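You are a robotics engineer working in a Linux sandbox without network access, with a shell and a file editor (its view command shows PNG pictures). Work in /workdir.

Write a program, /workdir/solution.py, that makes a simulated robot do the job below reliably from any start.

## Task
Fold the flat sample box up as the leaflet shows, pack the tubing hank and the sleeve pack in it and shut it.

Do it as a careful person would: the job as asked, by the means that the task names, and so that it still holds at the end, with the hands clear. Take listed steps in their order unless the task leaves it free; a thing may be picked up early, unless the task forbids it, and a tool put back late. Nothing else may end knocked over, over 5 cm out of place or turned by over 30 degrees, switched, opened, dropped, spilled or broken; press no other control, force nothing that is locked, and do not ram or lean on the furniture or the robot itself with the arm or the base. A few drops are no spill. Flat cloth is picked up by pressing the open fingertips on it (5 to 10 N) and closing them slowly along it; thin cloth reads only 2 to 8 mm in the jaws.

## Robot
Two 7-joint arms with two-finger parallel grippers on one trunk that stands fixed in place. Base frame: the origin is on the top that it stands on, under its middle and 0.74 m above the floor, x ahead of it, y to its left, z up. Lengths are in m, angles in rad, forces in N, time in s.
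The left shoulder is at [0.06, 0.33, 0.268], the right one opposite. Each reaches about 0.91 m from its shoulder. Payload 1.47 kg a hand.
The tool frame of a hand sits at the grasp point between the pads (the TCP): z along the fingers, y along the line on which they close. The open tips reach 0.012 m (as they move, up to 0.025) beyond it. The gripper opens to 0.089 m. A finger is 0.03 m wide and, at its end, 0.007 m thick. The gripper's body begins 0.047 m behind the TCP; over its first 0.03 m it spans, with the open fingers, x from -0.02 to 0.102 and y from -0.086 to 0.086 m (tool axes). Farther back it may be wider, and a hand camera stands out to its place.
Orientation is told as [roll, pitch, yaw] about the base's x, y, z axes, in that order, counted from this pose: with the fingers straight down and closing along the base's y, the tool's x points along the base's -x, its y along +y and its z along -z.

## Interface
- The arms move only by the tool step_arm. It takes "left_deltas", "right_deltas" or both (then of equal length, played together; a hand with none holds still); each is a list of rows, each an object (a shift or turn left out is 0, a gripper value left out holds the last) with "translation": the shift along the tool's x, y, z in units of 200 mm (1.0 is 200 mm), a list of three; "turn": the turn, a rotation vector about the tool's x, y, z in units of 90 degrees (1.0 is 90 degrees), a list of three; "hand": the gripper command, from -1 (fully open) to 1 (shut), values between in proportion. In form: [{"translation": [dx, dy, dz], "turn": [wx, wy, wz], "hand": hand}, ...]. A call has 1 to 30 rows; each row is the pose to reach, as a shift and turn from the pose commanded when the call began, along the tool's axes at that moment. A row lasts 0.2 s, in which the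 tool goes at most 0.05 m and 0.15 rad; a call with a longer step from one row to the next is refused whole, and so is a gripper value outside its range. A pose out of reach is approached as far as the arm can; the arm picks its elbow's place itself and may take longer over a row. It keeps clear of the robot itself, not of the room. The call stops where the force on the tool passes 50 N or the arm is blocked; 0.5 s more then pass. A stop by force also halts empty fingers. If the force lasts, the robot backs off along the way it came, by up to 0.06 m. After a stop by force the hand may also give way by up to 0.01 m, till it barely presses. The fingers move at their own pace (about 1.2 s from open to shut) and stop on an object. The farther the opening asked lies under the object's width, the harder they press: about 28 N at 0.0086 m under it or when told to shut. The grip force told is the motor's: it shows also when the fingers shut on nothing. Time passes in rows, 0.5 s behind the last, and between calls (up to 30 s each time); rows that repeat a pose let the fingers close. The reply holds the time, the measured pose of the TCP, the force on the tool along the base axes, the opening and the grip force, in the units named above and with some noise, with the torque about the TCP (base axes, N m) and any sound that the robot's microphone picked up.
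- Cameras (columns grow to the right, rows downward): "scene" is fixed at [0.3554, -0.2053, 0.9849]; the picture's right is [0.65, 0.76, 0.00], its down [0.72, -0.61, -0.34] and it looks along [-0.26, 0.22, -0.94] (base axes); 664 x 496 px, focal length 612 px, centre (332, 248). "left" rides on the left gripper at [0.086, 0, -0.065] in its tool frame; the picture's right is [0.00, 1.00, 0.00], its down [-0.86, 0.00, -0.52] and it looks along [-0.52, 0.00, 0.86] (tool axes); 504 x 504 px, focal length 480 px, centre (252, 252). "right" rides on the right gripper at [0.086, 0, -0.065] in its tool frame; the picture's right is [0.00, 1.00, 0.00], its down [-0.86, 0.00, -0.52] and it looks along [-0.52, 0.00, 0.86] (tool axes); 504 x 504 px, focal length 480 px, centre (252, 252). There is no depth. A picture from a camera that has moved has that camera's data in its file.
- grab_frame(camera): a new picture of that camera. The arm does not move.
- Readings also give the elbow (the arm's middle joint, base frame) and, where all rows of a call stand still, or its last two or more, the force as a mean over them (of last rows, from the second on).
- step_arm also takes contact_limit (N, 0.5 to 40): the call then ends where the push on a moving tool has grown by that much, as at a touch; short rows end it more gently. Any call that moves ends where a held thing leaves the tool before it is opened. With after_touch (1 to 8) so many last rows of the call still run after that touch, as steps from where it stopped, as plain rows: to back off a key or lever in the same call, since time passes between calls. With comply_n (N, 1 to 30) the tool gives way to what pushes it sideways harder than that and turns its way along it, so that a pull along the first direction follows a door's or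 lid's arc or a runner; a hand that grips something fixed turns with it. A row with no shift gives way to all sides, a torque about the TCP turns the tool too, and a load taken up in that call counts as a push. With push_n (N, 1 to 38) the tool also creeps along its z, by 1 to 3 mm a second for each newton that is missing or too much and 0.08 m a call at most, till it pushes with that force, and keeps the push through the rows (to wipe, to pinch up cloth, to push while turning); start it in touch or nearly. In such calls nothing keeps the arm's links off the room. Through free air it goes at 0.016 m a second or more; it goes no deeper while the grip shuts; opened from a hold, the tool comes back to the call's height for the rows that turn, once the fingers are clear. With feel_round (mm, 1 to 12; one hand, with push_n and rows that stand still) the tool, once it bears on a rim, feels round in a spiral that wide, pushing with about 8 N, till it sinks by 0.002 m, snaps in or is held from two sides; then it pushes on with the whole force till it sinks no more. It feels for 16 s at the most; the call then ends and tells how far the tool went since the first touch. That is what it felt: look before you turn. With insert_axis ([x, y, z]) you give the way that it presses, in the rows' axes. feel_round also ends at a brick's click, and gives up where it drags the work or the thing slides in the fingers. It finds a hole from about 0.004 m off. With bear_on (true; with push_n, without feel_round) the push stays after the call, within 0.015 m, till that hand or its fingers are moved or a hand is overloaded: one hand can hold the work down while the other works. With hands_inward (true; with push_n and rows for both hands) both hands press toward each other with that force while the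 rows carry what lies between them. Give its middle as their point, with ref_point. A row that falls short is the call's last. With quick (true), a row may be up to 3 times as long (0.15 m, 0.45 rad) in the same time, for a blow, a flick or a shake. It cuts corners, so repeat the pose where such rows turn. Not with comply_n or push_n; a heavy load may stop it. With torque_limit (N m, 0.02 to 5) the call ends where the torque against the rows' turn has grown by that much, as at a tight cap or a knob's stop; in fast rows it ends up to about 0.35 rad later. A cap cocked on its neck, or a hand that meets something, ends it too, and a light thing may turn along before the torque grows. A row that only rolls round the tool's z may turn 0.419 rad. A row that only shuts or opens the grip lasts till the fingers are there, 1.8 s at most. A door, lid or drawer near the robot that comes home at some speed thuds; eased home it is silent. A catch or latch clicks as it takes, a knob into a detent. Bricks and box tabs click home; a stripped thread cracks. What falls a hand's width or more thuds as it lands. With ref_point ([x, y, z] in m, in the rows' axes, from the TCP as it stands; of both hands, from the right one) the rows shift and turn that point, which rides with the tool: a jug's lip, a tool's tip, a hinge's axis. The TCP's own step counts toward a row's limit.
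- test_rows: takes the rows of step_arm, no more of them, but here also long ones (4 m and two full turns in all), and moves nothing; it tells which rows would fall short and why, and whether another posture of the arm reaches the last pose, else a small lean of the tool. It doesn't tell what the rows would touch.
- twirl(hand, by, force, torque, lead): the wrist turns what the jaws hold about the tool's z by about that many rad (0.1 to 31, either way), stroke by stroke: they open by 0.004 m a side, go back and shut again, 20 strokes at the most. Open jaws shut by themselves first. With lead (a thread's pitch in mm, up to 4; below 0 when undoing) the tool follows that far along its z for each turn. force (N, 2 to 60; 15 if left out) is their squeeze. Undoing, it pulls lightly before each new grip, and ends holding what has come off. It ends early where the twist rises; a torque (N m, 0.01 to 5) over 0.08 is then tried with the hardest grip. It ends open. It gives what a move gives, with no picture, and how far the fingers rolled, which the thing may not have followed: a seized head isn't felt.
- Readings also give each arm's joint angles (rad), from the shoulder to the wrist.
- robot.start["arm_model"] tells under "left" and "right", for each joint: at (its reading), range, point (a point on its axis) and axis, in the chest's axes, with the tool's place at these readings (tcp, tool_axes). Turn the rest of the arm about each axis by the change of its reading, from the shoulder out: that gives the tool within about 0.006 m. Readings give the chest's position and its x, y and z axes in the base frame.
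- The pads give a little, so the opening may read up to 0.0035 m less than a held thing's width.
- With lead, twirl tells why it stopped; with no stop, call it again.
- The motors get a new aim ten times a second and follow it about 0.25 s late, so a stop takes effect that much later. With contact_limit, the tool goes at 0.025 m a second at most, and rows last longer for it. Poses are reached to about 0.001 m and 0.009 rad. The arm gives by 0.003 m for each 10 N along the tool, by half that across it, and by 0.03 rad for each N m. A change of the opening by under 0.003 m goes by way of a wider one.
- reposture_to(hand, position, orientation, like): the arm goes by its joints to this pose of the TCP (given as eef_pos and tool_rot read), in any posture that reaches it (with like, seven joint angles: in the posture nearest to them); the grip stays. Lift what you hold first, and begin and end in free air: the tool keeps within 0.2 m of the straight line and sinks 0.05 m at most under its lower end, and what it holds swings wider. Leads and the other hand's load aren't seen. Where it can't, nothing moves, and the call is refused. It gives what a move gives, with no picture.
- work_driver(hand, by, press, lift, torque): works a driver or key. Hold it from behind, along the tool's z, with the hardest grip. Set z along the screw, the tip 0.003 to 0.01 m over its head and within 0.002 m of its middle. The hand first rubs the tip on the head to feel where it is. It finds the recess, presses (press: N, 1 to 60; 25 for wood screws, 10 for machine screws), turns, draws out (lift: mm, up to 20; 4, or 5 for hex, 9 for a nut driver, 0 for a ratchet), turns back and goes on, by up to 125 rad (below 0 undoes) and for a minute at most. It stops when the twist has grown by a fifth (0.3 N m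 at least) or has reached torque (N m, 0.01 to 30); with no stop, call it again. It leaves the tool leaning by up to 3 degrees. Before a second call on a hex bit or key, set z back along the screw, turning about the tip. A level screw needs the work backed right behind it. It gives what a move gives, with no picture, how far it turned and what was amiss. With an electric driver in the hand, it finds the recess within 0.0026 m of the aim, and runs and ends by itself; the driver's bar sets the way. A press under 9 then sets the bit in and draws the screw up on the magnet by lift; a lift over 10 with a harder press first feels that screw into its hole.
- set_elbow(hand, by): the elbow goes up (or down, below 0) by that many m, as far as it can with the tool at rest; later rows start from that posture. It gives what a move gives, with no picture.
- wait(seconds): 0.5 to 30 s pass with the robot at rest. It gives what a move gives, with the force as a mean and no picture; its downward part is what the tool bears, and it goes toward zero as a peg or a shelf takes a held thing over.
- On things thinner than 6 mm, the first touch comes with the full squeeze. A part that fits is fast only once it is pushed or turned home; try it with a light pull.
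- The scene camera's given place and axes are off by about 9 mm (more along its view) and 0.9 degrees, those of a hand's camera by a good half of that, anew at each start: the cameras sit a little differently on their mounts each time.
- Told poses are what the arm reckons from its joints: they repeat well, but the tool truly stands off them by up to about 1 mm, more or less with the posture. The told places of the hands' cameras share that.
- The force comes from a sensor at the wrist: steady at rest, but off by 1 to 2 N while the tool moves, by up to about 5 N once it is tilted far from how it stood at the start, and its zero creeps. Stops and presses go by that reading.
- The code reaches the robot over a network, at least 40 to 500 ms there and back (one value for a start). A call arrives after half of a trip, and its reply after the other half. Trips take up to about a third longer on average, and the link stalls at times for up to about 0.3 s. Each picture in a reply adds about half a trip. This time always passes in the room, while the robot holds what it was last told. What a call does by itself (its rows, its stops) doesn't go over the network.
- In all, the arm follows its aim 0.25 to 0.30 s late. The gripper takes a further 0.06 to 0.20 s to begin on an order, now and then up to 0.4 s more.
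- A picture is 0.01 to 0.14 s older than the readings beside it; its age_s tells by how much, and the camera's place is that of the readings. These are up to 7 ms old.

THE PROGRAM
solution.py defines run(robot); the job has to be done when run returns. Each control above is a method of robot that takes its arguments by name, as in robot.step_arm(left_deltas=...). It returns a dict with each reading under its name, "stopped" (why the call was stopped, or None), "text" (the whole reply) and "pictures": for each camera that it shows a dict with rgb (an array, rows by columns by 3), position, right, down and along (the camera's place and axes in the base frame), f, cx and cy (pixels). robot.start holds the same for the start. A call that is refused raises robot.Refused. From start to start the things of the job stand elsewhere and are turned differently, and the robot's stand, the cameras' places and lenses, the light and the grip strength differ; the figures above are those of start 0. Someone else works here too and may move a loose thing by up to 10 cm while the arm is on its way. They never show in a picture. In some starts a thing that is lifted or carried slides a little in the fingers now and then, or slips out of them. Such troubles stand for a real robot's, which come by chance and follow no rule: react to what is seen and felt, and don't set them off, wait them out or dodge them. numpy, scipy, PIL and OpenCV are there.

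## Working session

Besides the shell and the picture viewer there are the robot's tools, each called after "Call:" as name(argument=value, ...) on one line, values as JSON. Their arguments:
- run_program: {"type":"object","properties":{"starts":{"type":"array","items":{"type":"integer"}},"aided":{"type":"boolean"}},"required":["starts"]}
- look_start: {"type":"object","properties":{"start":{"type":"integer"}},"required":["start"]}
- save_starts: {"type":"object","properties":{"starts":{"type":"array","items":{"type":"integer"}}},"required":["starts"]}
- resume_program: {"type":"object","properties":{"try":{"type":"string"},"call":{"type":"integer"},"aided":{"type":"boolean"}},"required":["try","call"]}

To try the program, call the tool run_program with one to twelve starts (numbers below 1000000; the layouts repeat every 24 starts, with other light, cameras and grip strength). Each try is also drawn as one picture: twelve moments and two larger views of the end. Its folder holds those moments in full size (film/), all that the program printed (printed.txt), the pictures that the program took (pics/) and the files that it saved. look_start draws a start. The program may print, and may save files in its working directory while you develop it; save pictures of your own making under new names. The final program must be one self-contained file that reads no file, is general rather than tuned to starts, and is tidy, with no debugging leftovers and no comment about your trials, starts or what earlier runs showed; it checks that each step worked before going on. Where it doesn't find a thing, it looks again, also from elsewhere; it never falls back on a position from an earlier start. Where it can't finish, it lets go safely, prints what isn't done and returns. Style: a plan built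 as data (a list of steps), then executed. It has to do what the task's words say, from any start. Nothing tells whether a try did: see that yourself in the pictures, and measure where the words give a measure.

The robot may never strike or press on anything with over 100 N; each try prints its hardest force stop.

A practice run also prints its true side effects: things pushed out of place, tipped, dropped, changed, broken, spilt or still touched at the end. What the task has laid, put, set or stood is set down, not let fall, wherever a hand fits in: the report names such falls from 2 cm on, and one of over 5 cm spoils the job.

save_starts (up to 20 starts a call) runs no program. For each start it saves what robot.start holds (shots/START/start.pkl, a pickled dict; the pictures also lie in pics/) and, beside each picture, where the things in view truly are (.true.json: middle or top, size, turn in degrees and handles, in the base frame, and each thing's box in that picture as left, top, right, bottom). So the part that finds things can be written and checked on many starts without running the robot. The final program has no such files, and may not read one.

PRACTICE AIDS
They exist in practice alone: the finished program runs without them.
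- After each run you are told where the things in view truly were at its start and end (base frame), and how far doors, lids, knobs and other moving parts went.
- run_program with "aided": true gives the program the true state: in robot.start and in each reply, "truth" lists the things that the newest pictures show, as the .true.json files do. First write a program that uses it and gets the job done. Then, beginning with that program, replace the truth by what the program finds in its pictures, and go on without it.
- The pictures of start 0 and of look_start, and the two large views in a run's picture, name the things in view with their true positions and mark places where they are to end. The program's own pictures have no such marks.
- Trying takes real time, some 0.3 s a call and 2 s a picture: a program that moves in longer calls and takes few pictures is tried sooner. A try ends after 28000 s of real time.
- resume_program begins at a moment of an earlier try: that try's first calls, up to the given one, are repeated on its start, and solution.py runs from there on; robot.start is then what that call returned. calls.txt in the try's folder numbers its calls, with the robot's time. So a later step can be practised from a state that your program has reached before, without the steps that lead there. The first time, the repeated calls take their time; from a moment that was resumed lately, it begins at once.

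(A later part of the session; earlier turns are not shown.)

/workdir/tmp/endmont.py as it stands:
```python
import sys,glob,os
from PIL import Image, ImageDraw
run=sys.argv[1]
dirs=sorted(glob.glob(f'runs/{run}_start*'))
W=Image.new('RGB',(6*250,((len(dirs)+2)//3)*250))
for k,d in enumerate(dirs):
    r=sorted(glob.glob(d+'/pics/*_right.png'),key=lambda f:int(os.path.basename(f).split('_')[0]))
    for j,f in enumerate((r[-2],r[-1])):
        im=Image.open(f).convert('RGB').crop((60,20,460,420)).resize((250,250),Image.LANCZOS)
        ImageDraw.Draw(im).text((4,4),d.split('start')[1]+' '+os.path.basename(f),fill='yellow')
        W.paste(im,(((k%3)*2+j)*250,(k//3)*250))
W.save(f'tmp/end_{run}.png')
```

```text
truly, at the start (base frame, m): flat sample box middle [0.15, 0.052, 0.002], turned -95.0 degrees; tubing hank middle [0.245, 0.287, 0.009], turned 144.0 degrees; flat sample box inside top [0.151, 0.052, 0.003], turned -95.0 degrees; sleeve pack middle [0.313, -0.115, 0.013], turned -118.0 degrees; leaflet middle [0.51, 0.149, 0.133], turned -85.0 degrees; flat sample box lid flap middle [0.385, 0.029, 0.002], turned to 0.0 degrees (shut 90.0, open 0.0); flat sample box lid middle [0.311, 0.036, 0.002], turned to -0.0 degrees (shut 90.0, open 0.0); flat sample box right lid wing middle [0.305, -0.055, 0.002], turned to 0.0 degrees (shut 90.0, open 0.0); flat sample box left lid wing middle [0.322, 0.127, 0.002], turned to 0.0 degrees (shut 90.0, open 0.0); flat sample box back wall middle [0.233, 0.044, 0.002], turned to -0.0 degrees (shut 90.0, open 0.0); flat sample box right back ear middle [0.223, -0.056, 0.002], turned to 0.0 degrees (shut 90.0, open 0.0); flat sample box left back ear middle [0.242, 0.144, 0.002], turned to 0.0 degrees (shut 90.0, open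 0.0); flat sample box left side middle [0.159, 0.153, 0.002], turned to 0.0 degrees (shut 90.0, open 0.0)
truly, at the end (base frame, m): flat sample box middle [0.207, -0.057, 0.002], turned -1.0 degrees; flat sample box inside top [0.207, -0.055, 0.003], turned -1.0 degrees; flat sample box wall top middle [0.205, -0.118, 0.041], turned to 87.8 degrees (shut 90.0, open 0.0); flat sample box lid middle [0.207, -0.05, 0.04], turned to 93.6 degrees (shut 90.0, open 0.0); flat sample box right lid wing middle [0.283, -0.054, 0.026], turned to 91.4 degrees (shut 90.0, open 0.0); flat sample box lid flap middle [0.205, -0.11, 0.025], turned to 85.5 degrees (shut 90.0, open 0.0); flat sample box inner wall middle [0.205, -0.114, 0.022], turned to 91.3 degrees (shut 90.0, open 0.0); flat sample box front wall middle [0.205, -0.121, 0.021], turned to 89.2 degrees (shut 90.0, open 0.0); flat sample box right side middle [0.287, -0.058, 0.021], turned to 92.0 degrees (shut 90.0, open 0.0); flat sample box back wall middle [0.208, 0.008, 0.021], turned to 86.8 degrees (shut 90.0, open 0.0); leaflet middle [0.51, 0.149, 0.133], turned -85.0 degrees; flat sample box left lid wing middle [0.13, -0.05, 0.026], turned to 93.2 degrees (shut 90.0, open 0.0); flat sample box left side middle [0.125, -0.055, 0.021], turned to 90.2 degrees (shut 90.0, open 0.0)
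truly, parts that move: flat sample box lid flap turns from 90 (shut) to 0 (open) degrees: 0 at the start, 0 to 113.9 on the way, 85.5 at the end; flat sample box lid turns from 90 (shut) to 0 (open) degrees: -0 at the start, -0.1 to 93.6 on the way, 93.6 at the end; flat sample box right lid wing turns from 90 (shut) to 0 (open) degrees: 0 at the start, -0.1 to 170 on the way, 91.4 at the end; flat sample box left lid wing turns from 90 (shut) to 0 (open) degrees: 0 at the start, 0 to 172 on the way, 93.2 at the end; flat sample box back wall turns from 90 (shut) to 0 (open) degrees: -0 at the start, -0.2 to 90.7 on the way, 86.8 at the end; flat sample box right back ear turns from 90 (shut) to 0 (open) degrees: 0 at the start, -75.3 to 116.3 on the way, 89.4 at the end; flat sample box left back ear turns from 90 (shut) to 0 (open) degrees: 0 at the start, -75.5 to 117 on the way, 89.3 at the end; flat sample box left side turns from 90 (shut) to 0 (open) degrees: 0 at the start, -0.1 to 159.5 on the way, 90.2 at the end
fold: the finger slid off the edge
The box is folded, packed and shut.

start 139: the program ran to its end; ended at 968 s after 487 calls; force stops 0; side effects: none; picture: runs/095_start139/film.png
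truly, at the start (base frame, m): flat sample box middle [0.158, -0.088, 0.002], turned 74.0 degrees; tubing hank middle [0.196, -0.346, 0.009], turned 57.0 degrees; flat sample box inside top [0.157, -0.088, 0.003], turned 74.0 degrees; sleeve pack middle [0.162, 0.245, 0.013], turned -126.0 degrees; flat sample box right front ear middle [0.268, -0.015, 0.002], turned to -0.0 degrees (shut 90.0, open 0.0); flat sample box inner wall middle [0.282, -0.124, 0.002], turned to 0.0 degrees (shut 90.0, open 0.0); flat sample box wall top middle [0.261, -0.118, 0.002], turned to -0.0 degrees (shut 90.0, open 0.0); flat sample box front wall middle [0.239, -0.112, 0.002], turned to -0.0 degrees (shut 90.0, open 0.0); flat sample box right side middle [0.186, 0.009, 0.002], turned to 0.0 degrees (shut 90.0, open 0.0); flat sample box right back ear middle [0.106, 0.031, 0.002], turned to 0.0 degrees (shut 90.0, open 0.0); flat sample box left front ear middle [0.212, -0.209, 0.002], turned to -0.0 degrees (shut 90.0, open 0.0)
truly, at the end (base frame, m): flat sample box middle [0.206, -0.057, 0.002], turned -1.0 degrees; flat sample box inside top [0.206, -0.055, 0.003], turned -1.0 degrees; flat sample box wall top middle [0.205, -0.118, 0.041], turned to 89.5 degrees (shut 90.0, open 0.0); flat sample box lid middle [0.206, -0.05, 0.041], turned to 93.0 degrees (shut 90.0, open 0.0); flat sample box lid flap middle [0.205, -0.11, 0.026], turned to 86.1 degrees (shut 90.0, open 0.0); flat sample box right lid wing middle [0.282, -0.054, 0.027], turned to 91.8 degrees (shut 90.0, open 0.0); flat sample box right side middle [0.287, -0.058, 0.021], turned to 92.0 degrees (shut 90.0, open 0.0); flat sample box front wall middle [0.205, -0.121, 0.021], turned to 89.2 degrees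 (shut 90.0, open 0.0); flat sample box inner wall middle [0.205, -0.114, 0.021], turned to 89.5 degrees (shut 90.0, open 0.0); flat sample box back wall middle [0.207, 0.008, 0.021], turned to 86.7 degrees (shut 90.0, open 0.0); flat sample box left lid wing middle [0.129, -0.051, 0.027], turned to 91.7 degrees (shut 90.0, open 0.0); flat sample box left side middle [0.124, -0.056, 0.021], turned to 90.1 degrees (shut 90.0, open 0.0); yellow probe sleeve middle [0.252, 0.449, 0.007], turned -90.0 degrees
truly, parts that move: flat sample box right front ear turns from 90 (shut) to 0 (open) degrees: -0 at the start, -75.1 to 145.9 on the way, 89.5 at the end; flat sample box inner wall turns from 90 (shut) to 0 (open) degrees: 0 at the start, -1.3 to 105.1 on the way, 89.5 at the end; flat sample box wall top turns from 90 (shut) to 0 (open) degrees: -0 at the start, -0 to 98.1 on the way, 89.5 at the end; flat sample box front wall turns from 90 (shut) to 0 (open) degrees: -0 at the start, -0.1 to 91.3 on the way, 89.2 at the end; flat sample box right side turns from 90 (shut) to 0 (open) degrees: 0 at the start, 0 to 159.4 on the way, 92 at the end; flat sample box right back ear turns from 90 (shut) to 0 (open) degrees: 0 at the start, -75 to 116.7 on the way, 89.4 at the end; flat sample box left front ear turns from 90 (shut) to 0 (open) degrees: -0 at the start, -75.5 to 146 on the way, 89.5 at the end; flat sample box left side turns from 90 (shut) to 0 (open) degrees: 0 at the start, 0 to 159.5 on the way, 90.1 at the end
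fold: the finger slid off the edge
The box is folded, packed and shut.

start 140: the program ran to its end; ended at 986 s after 502 calls; force stops 1, the hardest at 50 N; side effects: none; picture: runs/095_start140/film.png
truly, at the start (base frame, m): flat sample box middle [0.262, -0.065, 0.002], turned 73.0 degrees; tubing hank middle [0.229, -0.285, 0.009], turned 44.0 degrees; flat sample box inside top [0.26, -0.065, 0.003], turned 73.0 degrees; sleeve pack middle [0.313, 0.204, 0.013], turned 161.0 degrees; flat sample box left front ear middle [0.313, -0.187, 0.002], turned to -0.0 degrees (shut 90.0, open 0.0); flat sample box inner wall middle [0.385, -0.103, 0.002], turned to 0.0 degrees (shut 90.0, open 0.0); flat sample box wall top middle [0.364, -0.097, 0.002], turned to -0.0 degrees (shut 90.0, open 0.0); flat sample box front wall middle [0.342, -0.09, 0.002], turned to -0.0 degrees (shut 90.0, open 0.0); flat sample box right front ear middle [0.372, 0.006, 0.002], turned to -0.0 degrees (shut 90.0, open 0.0); flat sample box right side middle [0.291, 0.031, 0.002], turned to 0.0 degrees (shut 90.0, open 0.0); flat sample box left side middle [0.232, -0.162, 0.002], turned to 0.0 degrees (shut 90.0, open 0.0); flat sample box right back ear middle [0.212, 0.055, 0.002], turned to 0.0 degrees (shut 90.0, open 0.0); flat sample box back wall middle [0.181, -0.041, 0.002], turned to -0.0 degrees (shut 90.0, open 0.0); flat sample box right lid wing middle [0.13, 0.07, 0.002], turned to 0.0 degrees (shut 90.0, open 0.0); flat sample box left back ear middle [0.153, -0.138, 0.002], turned to 0.0 degrees (shut 90.0, open 0.0); flat sample box lid middle [0.106, -0.018, 0.002], turned to -0.0 degrees (shut 90.0, open 0.0)
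truly, at the end (base frame, m): flat sample box middle [0.205, -0.061, 0.002], turned -2.0 degrees; flat sample box inside top [0.205, -0.059, 0.003], turned -2.0 degrees; flat sample box wall top middle [0.203, -0.122, 0.041], turned to 90.3 degrees (shut 90.0, open 0.0); flat sample box lid middle [0.205, -0.054, 0.041], turned to 93.1 degrees (shut 90.0, open 0.0); flat sample box right lid wing middle [0.281, -0.058, 0.026], turned to 93.6 degrees (shut 90.0, open 0.0); flat sample box lid flap middle [0.203, -0.113, 0.026], turned to 86.0 degrees (shut 90.0, open 0.0); flat sample box right side middle [0.285, -0.063, 0.021], turned to 91.9 degrees (shut 90.0, open 0.0); flat sample box inner wall middle [0.203, -0.118, 0.021], turned to 88.7 degrees (shut 90.0, open 0.0); flat sample box front wall middle [0.203, -0.125, 0.021], turned to 89.2 degrees (shut 90.0, open 0.0); flat sample box back wall middle [0.207, 0.005, 0.021], turned to 86.7 degrees (shut 90.0, open 0.0); flat sample box left lid wing middle [0.128, -0.054, 0.026], turned to 91.2 degrees (shut 90.0, open 0.0); flat sample box left side middle [0.123, -0.058, 0.021], turned to 90.4 degrees (shut 90.0, open 0.0); yellow probe sleeve middle [0.302, 0.449, 0.007], turned -90.0 degrees
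truly, parts that move: flat sample box left front ear turns from 90 (shut) to 0 (open) degrees: -0 at the start, -77.8 to 145.8 on the way, 89.5 at the end; flat sample box inner wall turns from 90 (shut) to 0 (open) degrees: 0 at the start, 0 to 108.3 on the way, 88.7 at the end; flat sample box wall top turns from 90 (shut) to 0 (open) degrees: -0 at the start, -0.1 to 98.6 on the way, 90.3 at the end; flat sample box front wall turns from 90 (shut) to 0 (open) degrees: -0 at the start, -0 to 91.4 on the way, 89.2 at the end; flat sample box right front ear turns from 90 (shut) to 0 (open) degrees: -0 at the start, -74 to 147.3 on the way, 89.5 at the end; flat sample box right side turns from 90 (shut) to 0 (open) degrees: 0 at the start, 0 to 159 on the way, 91.9 at the end; flat sample box left side turns from 90 (shut) to 0 (open) degrees: 0 at the start, 0 to 160.2 on the way, 90.4 at the end; flat sample box right back ear turns from 90 (shut) to 0 (open) degrees: 0 at the start, -74 to 114.4 on the way, 89.4 at the end
fold: the finger slid off the edge
lift_lid: a move fell short: stopped in row 8 (right hand): the force on the tool passed its limit at 50 N (the readings are from after the stop); the commanded pose is now the measured one
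The box is folded, packed and shut.

start 141: the program ran to its end; ended at 982 s after 484 calls; force stops 0; side effects: none; picture: runs/095_start141/film.png
truly, at the start (base frame, m): flat sample box middle [0.257, -0.103, 0.002], turned 107.0 degrees; tubing hank middle [0.224, -0.319, 0.009], turned 74.0 degrees; flat sample box inside top [0.255, -0.104, 0.003], turned 107.0 degrees; sleeve pack middle [0.254, 0.094, 0.013], turned -131.0 degrees; flat sample box inner wall middle [0.38, -0.065, 0.002], turned to 0.0 degrees (shut 90.0, open 0.0); flat sample box wall top middle [0.358, -0.072, 0.002], turned to -0.0 degrees (shut 90.0, open 0.0); flat sample box front wall middle [0.337, -0.079, 0.002], turned to -0.0 degrees (shut 90.0, open 0.0); flat sample box right front ear middle [0.308, 0.018, 0.002], turned to -0.0 degrees (shut 90.0, open 0.0); flat sample box left front ear middle [0.367, -0.175, 0.002], turned to -0.0 degrees (shut 90.0, open 0.0); flat sample box right side middle [0.227, -0.006, 0.002], turned to 0.0 degrees (shut 90.0, open 0.0); flat sample box left side middle [0.286, -0.2, 0.002], turned to 0.0 degrees (shut 90.0, open 0.0); flat sample box back wall middle [0.176, -0.128, 0.002], turned to -0.0 degrees (shut 90.0, open 0.0); flat sample box right back ear middle [0.148, -0.031, 0.002], turned to 0.0 degrees (shut 90.0, open 0.0); flat sample box left back ear middle [0.207, -0.224, 0.002], turned to 0.0 degrees (shut 90.0, open 0.0)
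truly, at the end (base frame, m): flat sample box middle [0.206, -0.058, 0.002], turned 0.0 degrees; flat sample box inside top [0.206, -0.056, 0.003], turned 0.0 degrees; flat sample box wall top middle [0.206, -0.119, 0.041], turned to 88.0 degrees (shut 90.0, open 0.0); flat sample box lid middle [0.206, -0.051, 0.041], turned to 92.9 degrees (shut 90.0, open 0.0); flat sample box lid flap middle [0.206, -0.111, 0.026], turned to 86.1 degrees (shut 90.0, open 0.0); flat sample box right lid wing middle [0.283, -0.054, 0.027], turned to 91.5 degrees (shut 90.0, open 0.0); flat sample box inner wall middle [0.206, -0.115, 0.022], turned to 91.0 degrees (shut 90.0, open 0.0); flat sample box front wall middle [0.206, -0.122, 0.021], turned to 89.2 degrees (shut 90.0, open 0.0); flat sample box right side middle [0.287, -0.058, 0.021], turned to 92.0 degrees (shut 90.0, open 0.0); flat sample box back wall middle [0.206, 0.007, 0.021], turned to 86.7 degrees (shut 90.0, open 0.0); flat sample box left lid wing middle [0.13, -0.053, 0.027], turned to 92.8 degrees (shut 90.0, open 0.0); flat sample box left side middle [0.125, -0.058, 0.021], turned to 90.1 degrees (shut 90.0, open 0.0); yellow probe sleeve middle [0.302, 0.399, 0.007], turned -90.0 degrees; green probe sleeve middle [0.206, 0.406, 0.007], turned -90.0 degrees; red probe sleeve middle [0.254, 0.434, 0.007], turned -90.0 degrees; blue probe sleeve middle [0.35, 0.426, 0.007], turned -90.0 degrees
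truly, parts that move: flat sample box inner wall turns from 90 (shut) to 0 (open) degrees: 0 at the start, -1.3 to 108.9 on the way, 91 at the end; flat sample box wall top turns from 90 (shut) to 0 (open) degrees: -0 at the start, -0 to 98.6 on the way, 88 at the end; flat sample box front wall turns from 90 (shut) to 0 (open) degrees: -0 at the start, -0.1 to 91.3 on the way, 89.2 at the end; flat sample box right front ear turns from 90 (shut) to 0 (open) degrees: -0 at the start, -74.8 to 149 on the way, 89.5 at the end; flat sample box left front ear turns from 90 (shut) to 0 (open) degrees: -0 at the start, -75.7 to 142.6 on the way, 89.5 at the end; flat sample box right side turns from 90 (shut) to 0 (open) degrees: 0 at the start, -0.1 to 159.3 on the way, 92 at the end; flat sample box left side turns from 90 (shut) to 0 (open) degrees: 0 at the start, 0 to 159.6 on the way, 90.1 at the end; flat sample box back wall turns from 90 (shut) to 0 (open) degrees: -0 at the start, -0.2 to 90.7 on the way, 86.7 at the end
fold: the finger slid off the edge
The box is folded, packed and shut.

start 142: the program ran to its end; ended at 1026 s after 490 calls; force stops 0; side effects: none; picture: runs/095_start142/film.png
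truly, at the start (base frame, m): flat sample box middle [0.197, -0.075, 0.002], turned 112.0 degrees; tubing hank middle [0.193, -0.325, 0.009], turned 28.0 degrees; flat sample box inside top [0.196, -0.076, 0.003], turned 112.0 degrees; sleeve pack middle [0.093, 0.141, 0.013], turned -77.0 degrees; flat sample box inner wall middle [0.317, -0.027, 0.002], turned to 0.0 degrees (shut 90.0, open 0.0); flat sample box wall top middle [0.296, -0.035, 0.002], turned to -0.0 degrees (shut 90.0, open 0.0); flat sample box front wall middle [0.275, -0.044, 0.002], turned to -0.0 degrees (shut 90.0, open 0.0); flat sample box left front ear middle [0.314, -0.137, 0.002], turned to -0.0 degrees (shut 90.0, open 0.0); flat sample box right front ear middle [0.238, 0.05, 0.002], turned to -0.0 degrees (shut 90.0, open 0.0); flat sample box left side middle [0.235, -0.169, 0.002], turned to 0.0 degrees (shut 90.0, open 0.0); flat sample box right side middle [0.159, 0.019, 0.002], turned to 0.0 degrees (shut 90.0, open 0.0)
truly, at the end (base frame, m): flat sample box middle [0.206, -0.059, 0.002], turned -1.0 degrees; flat sample box inside top [0.206, -0.057, 0.003], turned -1.0 degrees; flat sample box wall top middle [0.205, -0.12, 0.041], turned to 90.4 degrees (shut 90.0, open 0.0); flat sample box lid middle [0.206, -0.052, 0.041], turned to 93.0 degrees (shut 90.0, open 0.0); flat sample box right lid wing middle [0.282, -0.055, 0.027], turned to 91.9 degrees (shut 90.0, open 0.0); flat sample box lid flap middle [0.205, -0.112, 0.026], turned to 86.1 degrees (shut 90.0, open 0.0); flat sample box right side middle [0.287, -0.06, 0.021], turned to 92.0 degrees (shut 90.0, open 0.0); flat sample box front wall middle [0.205, -0.123, 0.021], turned to 89.2 degrees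 (shut 90.0, open 0.0); flat sample box inner wall middle [0.205, -0.116, 0.021], turned to 88.6 degrees (shut 90.0, open 0.0); flat sample box back wall middle [0.207, 0.006, 0.021], turned to 86.7 degrees (shut 90.0, open 0.0); flat sample box left lid wing middle [0.13, -0.053, 0.027], turned to 93.1 degrees (shut 90.0, open 0.0); flat sample box left side middle [0.124, -0.058, 0.021], turned to 90.3 degrees (shut 90.0, open 0.0); yellow probe sleeve middle [0.302, 0.399, 0.007], turned -90.0 degrees; green probe sleeve middle [0.206, 0.406, 0.007], turned -90.0 degrees; red probe sleeve middle [0.254, 0.434, 0.007], turned -90.0 degrees; blue probe sleeve middle [0.35, 0.426, 0.007], turned -90.0 degrees
truly, parts that move: flat sample box inner wall turns from 90 (shut) to 0 (open) degrees: 0 at the start, -0.1 to 108.6 on the way, 88.6 at the end; flat sample box wall top turns from 90 (shut) to 0 (open) degrees: -0 at the start, -0.1 to 99 on the way, 90.4 at the end; flat sample box front wall turns from 90 (shut) to 0 (open) degrees: -0 at the start, -0 to 90.8 on the way, 89.2 at the end; flat sample box left front ear turns from 90 (shut) to 0 (open) degrees: -0 at the start, -74.6 to 141.6 on the way, 89.5 at the end; flat sample box right front ear turns from 90 (shut) to 0 (open) degrees: -0 at the start, -74.7 to 144.1 on the way, 89.5 at the end; flat sample box left side turns from 90 (shut) to 0 (open) degrees: 0 at the start, 0 to 159.2 on the way, 90.3 at the end; flat sample box right side turns from 90 (shut) to 0 (open) degrees: 0 at the start, -0.1 to 159.3 on the way, 92 at the end; flat sample box left back ear turns from 90 (shut) to 0 (open) degrees: 0 at the start, -74.6 to 117 on the way, 89.3 at the end
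fold: the finger slid off the edge
roll_in: the inner wall did not go down
The box is folded, packed and shut.

start 143: the program ran to its end; ended at 1173 s after 529 calls; force stops 0; side effects: none; picture: runs/095_start143/film.png
truly, at the start (base frame, m): flat sample box middle [0.197, -0.023, 0.002], turned 109.0 degrees; tubing hank middle [0.205, -0.285, 0.009], turned -137.0 degrees; flat sample box inside top [0.195, -0.024, 0.003], turned 109.0 degrees; sleeve pack middle [0.238, 0.175, 0.013], turned 49.0 degrees; flat sample box inner wall middle [0.319, 0.018, 0.002], turned to 0.0 degrees (shut 90.0, open 0.0); flat sample box wall top middle [0.298, 0.011, 0.002], turned to -0.0 degrees (shut 90.0, open 0.0); flat sample box right front ear middle [0.245, 0.099, 0.002], turned to -0.0 degrees (shut 90.0, open 0.0); flat sample box front wall middle [0.276, 0.003, 0.002], turned to -0.0 degrees (shut 90.0, open 0.0); flat sample box left front ear middle [0.309, -0.092, 0.002], turned to -0.0 degrees (shut 90.0, open 0.0); flat sample box right side middle [0.164, 0.073, 0.002], turned to 0.0 degrees (shut 90.0, open 0.0); flat sample box left side middle [0.229, -0.119, 0.002], turned to 0.0 degrees (shut 90.0, open 0.0); flat sample box right back ear middle [0.086, 0.046, 0.002], turned to 0.0 degrees (shut 90.0, open 0.0); flat sample box left back ear middle [0.15, -0.145, 0.002], turned to 0.0 degrees (shut 90.0, open 0.0); flat sample box back wall middle [0.117, -0.05, 0.002], turned to -0.0 degrees (shut 90.0, open 0.0)
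truly, at the end (base frame, m): flat sample box middle [0.206, -0.058, 0.002], turned -1.0 degrees; flat sample box inside top [0.206, -0.057, 0.003], turned -1.0 degrees; flat sample box wall top middle [0.205, -0.119, 0.041], turned to 89.0 degrees (shut 90.0, open 0.0); flat sample box lid middle [0.206, -0.051, 0.04], turned to 93.6 degrees (shut 90.0, open 0.0); flat sample box right lid wing middle [0.283, -0.055, 0.026], turned to 93.2 degrees (shut 90.0, open 0.0); flat sample box lid flap middle [0.205, -0.111, 0.025], turned to 85.6 degrees (shut 90.0, open 0.0); flat sample box right side middle [0.287, -0.059, 0.021], turned to 91.9 degrees (shut 90.0, open 0.0); flat sample box inner wall middle [0.205, -0.116, 0.021], turned to 90.0 degrees (shut 90.0, open 0.0); flat sample box front wall middle [0.205, -0.123, 0.021], turned to 89.2 degrees (shut 90.0, open 0.0); flat sample box back wall middle [0.207, 0.007, 0.021], turned to 86.8 degrees (shut 90.0, open 0.0); flat sample box left lid wing middle [0.13, -0.052, 0.026], turned to 93.6 degrees (shut 90.0, open 0.0); flat sample box left side middle [0.125, -0.057, 0.021], turned to 90.1 degrees (shut 90.0, open 0.0); yellow probe sleeve middle [0.252, 0.449, 0.007], turned -90.0 degrees
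truly, parts that move: flat sample box inner wall turns from 90 (shut) to 0 (open) degrees: 0 at the start, -1.3 to 109.3 on the way, 90 at the end; flat sample box wall top turns from 90 (shut) to 0 (open) degrees: -0 at the start, -0 to 98.8 on the way, 89 at the end; flat sample box right front ear turns from 90 (shut) to 0 (open) degrees: -0 at the start, -76.1 to 146.6 on the way, 89.5 at the end; flat sample box front wall turns from 90 (shut) to 0 (open) degrees: -0 at the start, -0.1 to 90.9 on the way, 89.2 at the end; flat sample box left front ear turns from 90 (shut) to 0 (open) degrees: -0 at the start, -74.7 to 146.3 on the way, 89.5 at the end; flat sample box right side turns from 90 (shut) to 0 (open) degrees: 0 at the start, 0 to 159.7 on the way, 91.9 at the end; flat sample box left side turns from 90 (shut) to 0 (open) degrees: 0 at the start, 0 to 159.2 on the way, 90.1 at the end; flat sample box right back ear turns from 90 (shut) to 0 (open) degrees: 0 at the start, -76.1 to 115.3 on the way, 89.4 at the end
fold: the finger slid off the edge
fold: the finger slid off the edge
roll_in: the inner wall did not go down
pack: the fingers came down on something
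The box is folded, packed and shut.
```

```bash
cd /workdir; python3 tmp/endmont.py 095; sed -n 1236,1367p solution.py
```

```text
        self.go('left', start, *[astride(row[0], max(lid, row[1]), *row[2:]) for row in SWEEP if row[0] > back + 2])
        if not self.go('left', *[astride(*row) for row in CATCH], contact_limit=16):
            raise Failed('the lid caught on something')
        for _ in range(5):
            self.go('left', *[astride(*row) for row in TUCK])
            if self.arms.force('left')[2] < 10:
                break
            self.box = self.box.moved(y=3)   # the flap's edge stands on the front wall: push it farther in
        else:
            raise Failed('the flap would not go in behind the front wall')
        self.go('left', *[astride(*row) for row in PRESS])
        self.go('left', self.arms.aim['left'].shifted(110 * heading(self.box.yaw + 90) + 70 * UP, step=25, wait=0))

    # ---- the things

    def obstacles(self, thing):
        box = self.box.to_base(box_points({name: 90 if angle > 78 else angle for name, angle in self.angles.items()}))
        others = [place.to_base(other.points()) for other, place in self.things.items() if other is not thing]
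        return cKDTree(np.concatenate([box[box[:, 2] > 5], *others]))

    def floor_under(self, place):
        return 3 * bool((np.abs(self.box.to_local([place.x, place.y, 0])[:2]) < (80, 62)).all())

    def put_aside(self, thing):
        source = self.seek(thing)
        spare = [place for place in SPARE_PLACES if not any(place.near(at, 12 if other is thing else 105) for other, at in self.things.items())]
        for side, grips in itertools.product((1, -1), (thing.grips, thing.awkward_grips)):
            for place in [place for place in spare if side * place.y * source.y >= 0]:
                plan = plan_carry(thing.turned(source), [place.moved(yaw=a) for a in (0, 180)], grips, self.obstacles(thing), self.shunned)
                if plan:
                    return self.carry(thing, *plan)
        raise Failed(f'no hand can take the {thing.name}')

    def pack(self, thing, x, y, yaws):
        goals = [self.box.moved(x, y, yaw) for yaw in yaws]
        plan = plan_carry(thing.turned(self.seek(thing)), goals, thing.grips, self.obstacles(thing), self.shunned)
        if not plan:
            self.put_aside(thing)
            raise Failed(f'the {thing.name} had to be laid where a hand can take it to the box')
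        self.carry(thing, *plan)
        self.withdraw()
        place = self.eyes.find(self.views(AT_BOX), thing, goals[0])
        if not place or not place.near(goals[0], 12):
            raise Failed(f'the {thing.name} does not lie in its place in the box')
        self.packed.add(thing)

    def carry(self, thing, hand, grip, lean, source, goal, clear):
        self.set_gaps({hand: grip.opening})
        self.shunned.add((hand, grip, lean))   # till the arm has shown that it can take this pose
        self.travel({hand: self.cruise(grip.way(source, lean))})
        self.go(hand, grip.way(source, lean, 95 - 1.5 * lean))   # from there the camera has it in the middle of its picture
        seen = self.eyes.find([self.eyes.view(hand)], thing, source)
        source = seen and thing.like(seen, source)
        if not source:
            raise Failed(f'the {thing.name} is no longer where it was seen')
        taken = grip.way(source, lean, self.floor_under(source))
        self.go(hand, taken.shifted(40 * UP))
        self.lower({hand: [replace(taken, wait=1)]})
        self.shunned.clear()
        self.go(hand, replace(taken, gap=grip.width - 8))
        width = self.arms.gap(hand)
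        if abs(width - grip.width + 1) > 5:
            raise Failed(f'the fingers did not get the {thing.name}')
        line = self.eyes.top_line(hand, thing)
        laid = replace(grip, askew=0).way(goal, lean, self.floor_under(goal))
        arc = round_shoulder(hand, taken.shifted(clear * UP), laid.shifted(clear * UP))
        try:
            for leg in ([replace(arc[0], step=10, wait=3)], arc):
                self.go(hand, *leg, holding=True)
                if not self.arms.holds(hand):
                    raise Failed(f'the {thing.name} slipped out of the fingers')
                if self.eyes.shift_of(hand, thing, line) > 30 or self.arms.gap(hand) < width - 2:
                    raise Failed(f'the {thing.name} slid in the fingers')
        except Failed:
            if self.arms.holds(hand):
                way_back = round_shoulder(hand, self.arms.aim[hand], arc[0]) if leg is arc else []
                self.set_down(hand, grip, [way.shifted(20 * UP) for way in way_back], taken)
            raise
        self.set_down(hand, grip, [], laid)
        self.things[thing] = goal

    def set_down(self, hand, grip, ways, place):
        self.go(hand, *ways, replace(place, tip=np.array([*place.tip[:2], min(self.arms.aim[hand].tip[2], place.tip[2] + 55)]), step=15), holding=True)
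        self.go(hand, place.shifted(0.5 * UP, wait=1), holding=True, contact_limit=6)
        self.set_gaps({hand: grip.width + 9})


# ---------------------------------------------------------------- the plan

ON_FLOOR_LEFT = Hold('right', -26, 20, attitude(205, 30, 205), 0)
ON_FLOOR_RIGHT = Hold('left', 26, 20, attitude(-25, 30, -25), 180)
ON_FLOOR_BACK = Hold('left', 5, 26, attitude(60, 32, 60), -90)
ON_FLOOR_FRONT = Hold('right', 34, -8, attitude(-90, 20, -90), 90)
ON_LID_RIGHT = Hold('right', 26, 172, attitude(0, 28, 0), 180)
ON_LID_LEFT = Hold('left', -26, 172, attitude(180, 28, 180), 0)
ON_LID_FRONT = Hold('right', 39, 130, attitude(0, 28, -90), 90)
ON_FRONT_CORNER = Hold('right', 86.5, -60, attitude(0, 28, 0), 170, z=31.5)

PLAN = [
    Step('find the blank, the hank and the pack', Job.survey),
    Step('raise the right side', Job.fold, (Crease('right side', 'left', 0, 81.5, 39, 20, -15, dwell=60), ON_FLOOR_LEFT, 167),
         SIDES_PLACE, {'right side': 89}),
    Step('raise the left side', Job.fold, (Crease('left side', 'right', 180, 81.5, 39, -20, 15, dwell=60), ON_FLOOR_RIGHT, 167),
         SIDES_PLACE, {'left side': 89}),
    Step('fold the right ears in', Job.fold_ears, (1, ON_FLOOR_LEFT), SIDES_PLACE, {'right front ear': 90, 'right back ear': 90}),
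    Step('fold the left ears in', Job.fold_ears, (-1, ON_FLOOR_RIGHT), SIDES_PLACE, {'left front ear': 90, 'left back ear': 90}),
    Step('raise the front wall', Job.fold, (Crease('front wall', 'right', -90, 64, 82.5, 0, 15, knee=39.2), ON_FLOOR_BACK, 180),
         FRONT_PLACE, {'front wall': 52, 'wall top': 38}),
    Step('roll the inner wall in', Job.roll_in, (ON_FLOOR_BACK,), FRONT_PLACE, {'front wall': 89, 'wall top': 88, 'inner wall': 91},
         locks=('front wall', 'wall top', 'inner wall', 'left side', 'right side', 'left front ear', 'right front ear')),
    Step('fold the left wing', Job.fold, (Crease('left wing', 'left', 180, 77, 30, -172, -15), ON_LID_RIGHT, 174),
         LID_PLACE, {'left wing': 92}),
    Step('fold the flap', Job.fold, (Crease('flap', 'left', 90, 221, 30.5, -39, -15), ON_LID_FRONT, 117), LID_PLACE, {'flap': 57}),
    Step('fold the right wing', Job.fold, (Crease('right wing', 'right', 0, 77, 30, 172, 15), ON_LID_LEFT, 177),
         LID_PLACE, {'right wing': 92}),
    Step('lift the lid off the table', Job.lift_lid, (ON_FLOOR_FRONT,), LID_PLACE, {'back wall': 22}, slack=28, rim=(32, 110)),
    Step('raise the back wall', Job.raise_back_wall, (ON_FLOOR_FRONT,), LID_PLACE, {'back wall': 38}),
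    Step('pack the tubing hank', Job.pack, (HANK, -25, 2, (-90, -50, -130, 90)), LID_PLACE),
    Step('pack the sleeve pack', Job.pack, (PACK, 44, 2, (90, -90)), LID_PLACE),
    Step('shut the lid', Job.shut_lid, (ON_FRONT_CORNER,), LID_PLACE, {'back wall': 87, 'lid': 93, 'flap': 87}, rim=(25, 58)),
]


def run(robot):
    job = Job(robot)
    for index, step in enumerate(PLAN):
        try:
            job.carry_out(step)
        except (Failed, robot.Refused) as why:
            print(f'Stopped, as {why}. Not done: ' + '; '.join(rest.name for rest in PLAN[index:]) + '.')
            return
    print('The box is folded, packed and shut.')
```

View /workdir/tmp/end_095.png

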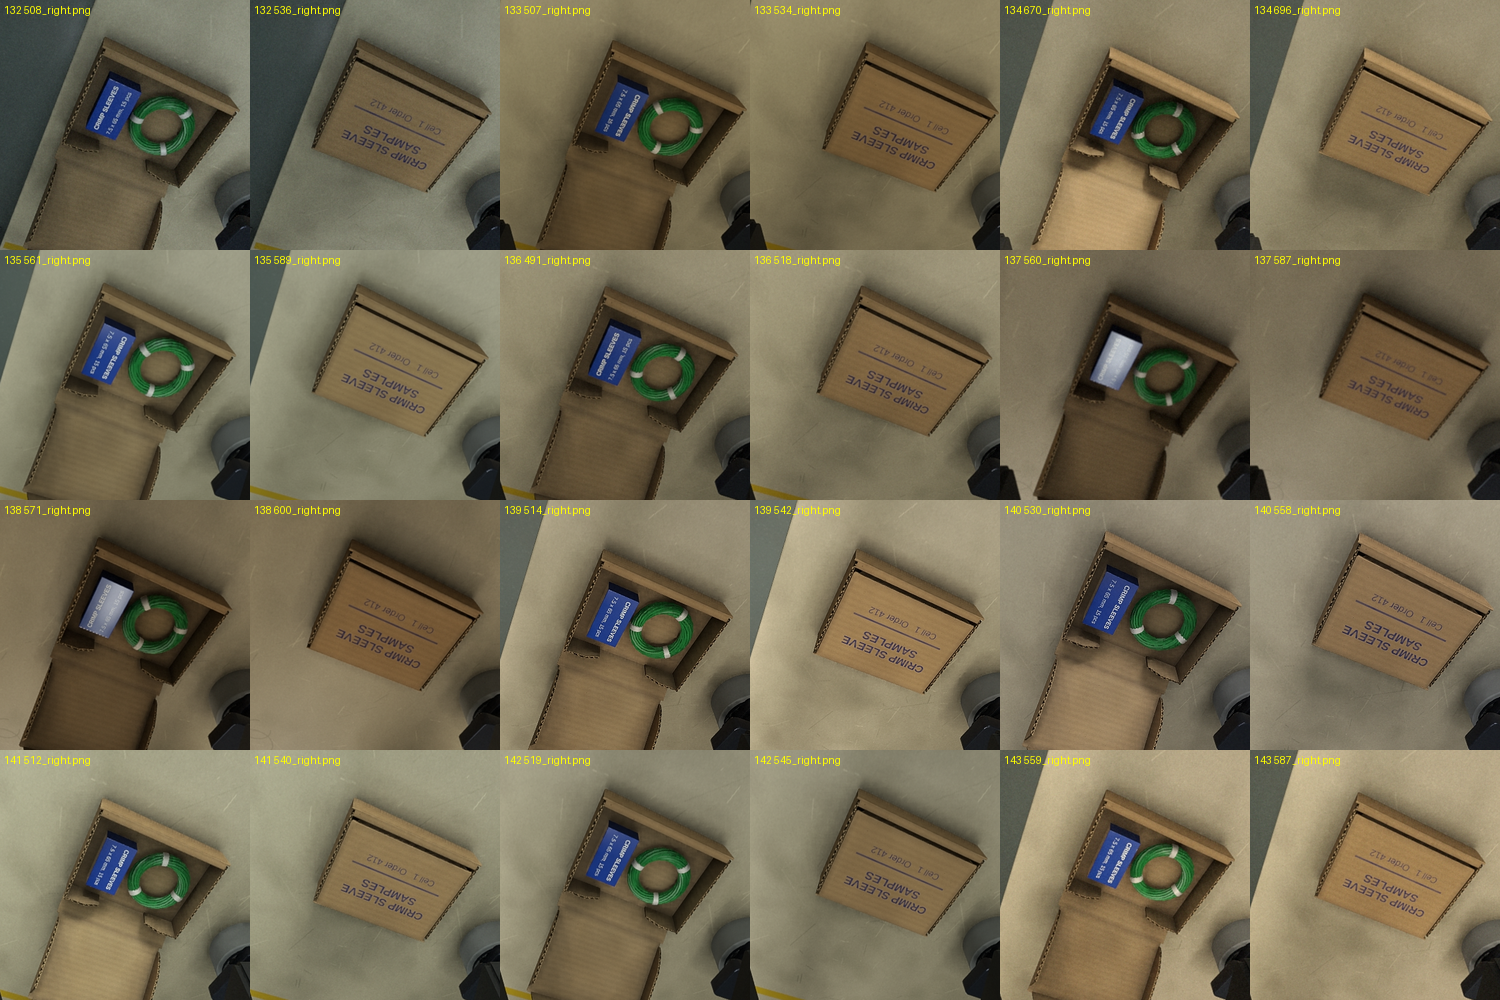

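```bash
cd /workdir; grep -n "def top_line" -A34 solution.py; grep -n "def carry_out" -A62 solution.py; d=runs/095_start134; sed -n 1,75p $d/calls.txt | cut -c1-150; ls $d/pics | grep png | head -50 | tr '\n' ' '
```

```text
799:    def top_line(self, hand, thing):
800-        """For each column of the hand's picture, the row in which a held thing begins."""
801-        coloured = cv2.erode(np.uint8(self.view(hand).tint(thing) > 0.5), np.ones((5, 5)))[150:]
802-        return np.where(coloured.any(0), coloured.argmax(0), 999)
803-
804-    def shift_of(self, hand, thing, line):
805-        """By how many pixels a held thing has moved since it showed that top line."""
806-        shifts = np.abs(self.top_line(hand, thing) - line)[line < 999]
807-        return np.percentile(shifts, 90) if len(shifts) else 0
808-
809-
810-# ---------------------------------------------------------------- the job
811-
812-@dataclass(frozen=True)
813-class Hold:
814-    """Shut fingers that hold the box down at a point of it, pushing a little toward azimuth brace."""
815-    hand: str
816-    x: float
817-    y: float
818-    axes: np.ndarray
819-    brace: float
820-    z: float = 3
821-
822-    def tip(self, above=0):
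823-        return [self.x, self.y, self.z + finger_drop(self.axes) + above]
824-
825-
826-@dataclass(frozen=True)
827-class Crease:
828-    """A crease at distance hinge toward azimuth az, its panel's length, and where along it and how turned the fingers work."""
829-    panel: str
830-    hand: str
831-    az: float
832-    hinge: float
833-    length: float
880:    def carry_out(self, step):
881-        for self.failures in range(6):
882-            if step.place:
883-                self.prepare(step)
884-            if self.attempt(step.act, *step.args, expect=step.angles) and self.shows(step):
885-                self.doubted = None
886-                self.loose = [name for name in self.loose if name not in step.locks]
887-                return
888-        raise Failed('six attempts did not do it')
889-
890-    def attempt(self, act, *args, expect=None):
891-        """Does one thing, withdraws the hands and looks. Tells whether nothing went amiss."""
892-        worked = True
893-        try:
894-            act(self, *args)
895-        except (Failed, self.robot.Refused) as why:
896-            print(f'{act.__name__}: {why}')
897-            worked = False
898-        self.withdraw()
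899-        if self.box:
900-            self.look(expect or {})
901-        return worked
902-
903-    def shows(self, step):
904-        rim = on_panel('lid', self.angles, [0, 221, 0])[2]
905-        return step.rim[0] < rim < step.rim[1] and all(abs(self.angles[name] - angle) < step.slack for name, angle in step.angles.items())
906-
907-    def prepare(self, step):
908-        """Gets loose things out of the way and the box to its place."""
909-        for _ in range(14):
910-            area = work_area(self.box, self.angles, step.place)
911-            in_the_way = [thing for thing, place in self.things.items()
912-                          if thing not in self.packed and thing not in step.args and in_area(area, thing, place)]
913-            if in_the_way:
914-                self.attempt(Job.put_aside, in_the_way[0])
915-            elif not self.box.near(step.place, 8, 4):
916-                self.attempt(Job.move_box, step.place)
917-            else:
918-                return
919-        raise Failed('the box could not be brought to where the hands can work on it')
920-
921-    # ---- moving about and looking
922-
923-    def go(self, hand, *ways, **options):
924-        return self.arms.go({hand: list(ways)}, **options)
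925-
926-    def at(self, tip, axes, **options):
927-        return self.box.way(tip, axes, **options)
928-
929-    def cruise(self, way):
930-        """That pose, high enough over the box to swing about."""
931-        z = max(140, box_points(self.angles)[:, 2].max() + 75, way.tip[2])
932-        return replace(way, tip=np.array([*way.tip[:2], z]), step=40, wait=0)
933-
934-    def set_gaps(self, gaps):
935-        changes = {hand: [replace(self.arms.aim[hand], gap=gap, wait=0)] for hand, gap in gaps.items() if gap != self.arms.order[hand]}
936-        if changes:
937-            self.arms.go(changes)
938-
939-    def travel(self, ways):
940-        """Swings the hands to these poses, each as soon as the other is out of its way. A hand with none waits aside."""
941-        waiting = {hand: ways.get(hand, ASIDE[hand]) for hand in HANDS}
942-        for attempt in range(4):
1 4.0 s reposture_to
2 7.2 s reposture_to
3 8.0 s step_arm
4 8.1 s grab_frame
5 8.3 s grab_frame
6 11.0 s reposture_to
7 11.1 s grab_frame
8 13.7 s reposture_to
9 16.3 s reposture_to
10 16.4 s grab_frame
11 19.1 s reposture_to
12 21.3 s reposture_to
13 21.4 s grab_frame
14 23.1 s reposture_to
15 24.6 s reposture_to
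16 24.7 s grab_frame
17 26.7 s reposture_to
18 29.9 s reposture_to
19 30.1 s grab_frame
20 30.2 s grab_frame
21 34.2 s grab_frame
22 34.4 s grab_frame
23 38.4 s reposture_to
24 40.9 s reposture_to
25 41.0 s grab_frame
26 42.1 s step_arm
27 43.8 s reposture_to
28 44.9 s step_arm
29 45.1 s grab_frame
30 46.1 s step_arm
31 48.6 s step_arm
32 50.5 s step_arm
33 50.7 s grab_frame
34 52.4 s step_arm
35 52.5 s grab_frame
36 55.9 s step_arm
37 56.0 s grab_frame
38 59.8 s step_arm
39 61.2 s step_arm
40 62.8 s step_arm
41 64.7 s step_arm
42 67.9 s reposture_to
43 71.2 s reposture_to
44 72.4 s step_arm
45 72.5 s grab_frame
46 72.7 s grab_frame
47 77.0 s reposture_to
48 79.4 s reposture_to
49 79.6 s grab_frame
50 80.7 s step_arm
51 82.4 s reposture_to
52 83.4 s step_arm
53 83.5 s grab_frame
54 84.7 s step_arm
55 87.1 s step_arm
56 89.1 s step_arm
57 89.2 s grab_frame
58 90.9 s step_arm
59 91.0 s grab_frame
60 94.3 s step_arm
61 94.4 s grab_frame
62 98.1 s step_arm
63 99.6 s step_arm
64 100.7 s step_arm
65 102.5 s step_arm
66 106.0 s reposture_to
67 108.5 s reposture_to
68 109.7 s step_arm
69 109.8 s grab_frame
70 110.0 s grab_frame
71 114.1 s reposture_to
72 116.6 s reposture_to
73 116.7 s grab_frame
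74 117.9 s step_arm
75 119.5 s reposture_to
000_left.png 000_right.png 000_scene.png 005_left.png 006_right.png 008_left.png 012_right.png 016_left.png 020_right.png 024_left.png 025_right.png 026_left.png 027_right.png 031_left.png 036_left.png 041_left.png 043_left.png 046_left.png 056_left.png 057_right.png 061_left.png 066_left.png 071_left.png 073_left.png 076_left.png 086_left.png 087_right.png 091_left.png 096_left.png 100_left.png 103_left.png 105_left.png 115_left.png 116_right.png 120_left.png 124_left.png 129_left.png 131_left.png 133_left.png 143_left.png 144_right.png 147_left.png 152_left.png 156_left.png 158_left.png 161_left.png 170_left.png 171_right.png 174_left.png 179_left.png 
```

```bash
cd /workdir; d=runs/095_start134/pics; ls $d | grep png | sed -n 50,68p | tr '\n' ' '; python3 - <<'E'
from PIL import Image, ImageDraw
d='/workdir/runs/095_start134/pics/'
names=['041','043','046','071','073','076','100','103','105','129','131','133']
W=330
im=Image.new('RGB',(W*3+0,W*4))
for i,n in enumerate(names):
    p=Image.open(d+n+'_left.png').convert('RGB').resize((W,W))
    ImageDraw.Draw(p).text((3,3),n,fill=(255,255,0))
    im.paste(p,((i%3)*W,(i//3)*W))
im.save('/workdir/tmp/slip134.png')
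E
```

```text
179_left.png 183_left.png 185_left.png 188_left.png 197_left.png 198_right.png 201_left.png 205_left.png 210_left.png 212_left.png 214_left.png 223_left.png 224_right.png 228_left.png 241_left.png 242_right.png 246_left.png 262_left.png 263_right.png 
```

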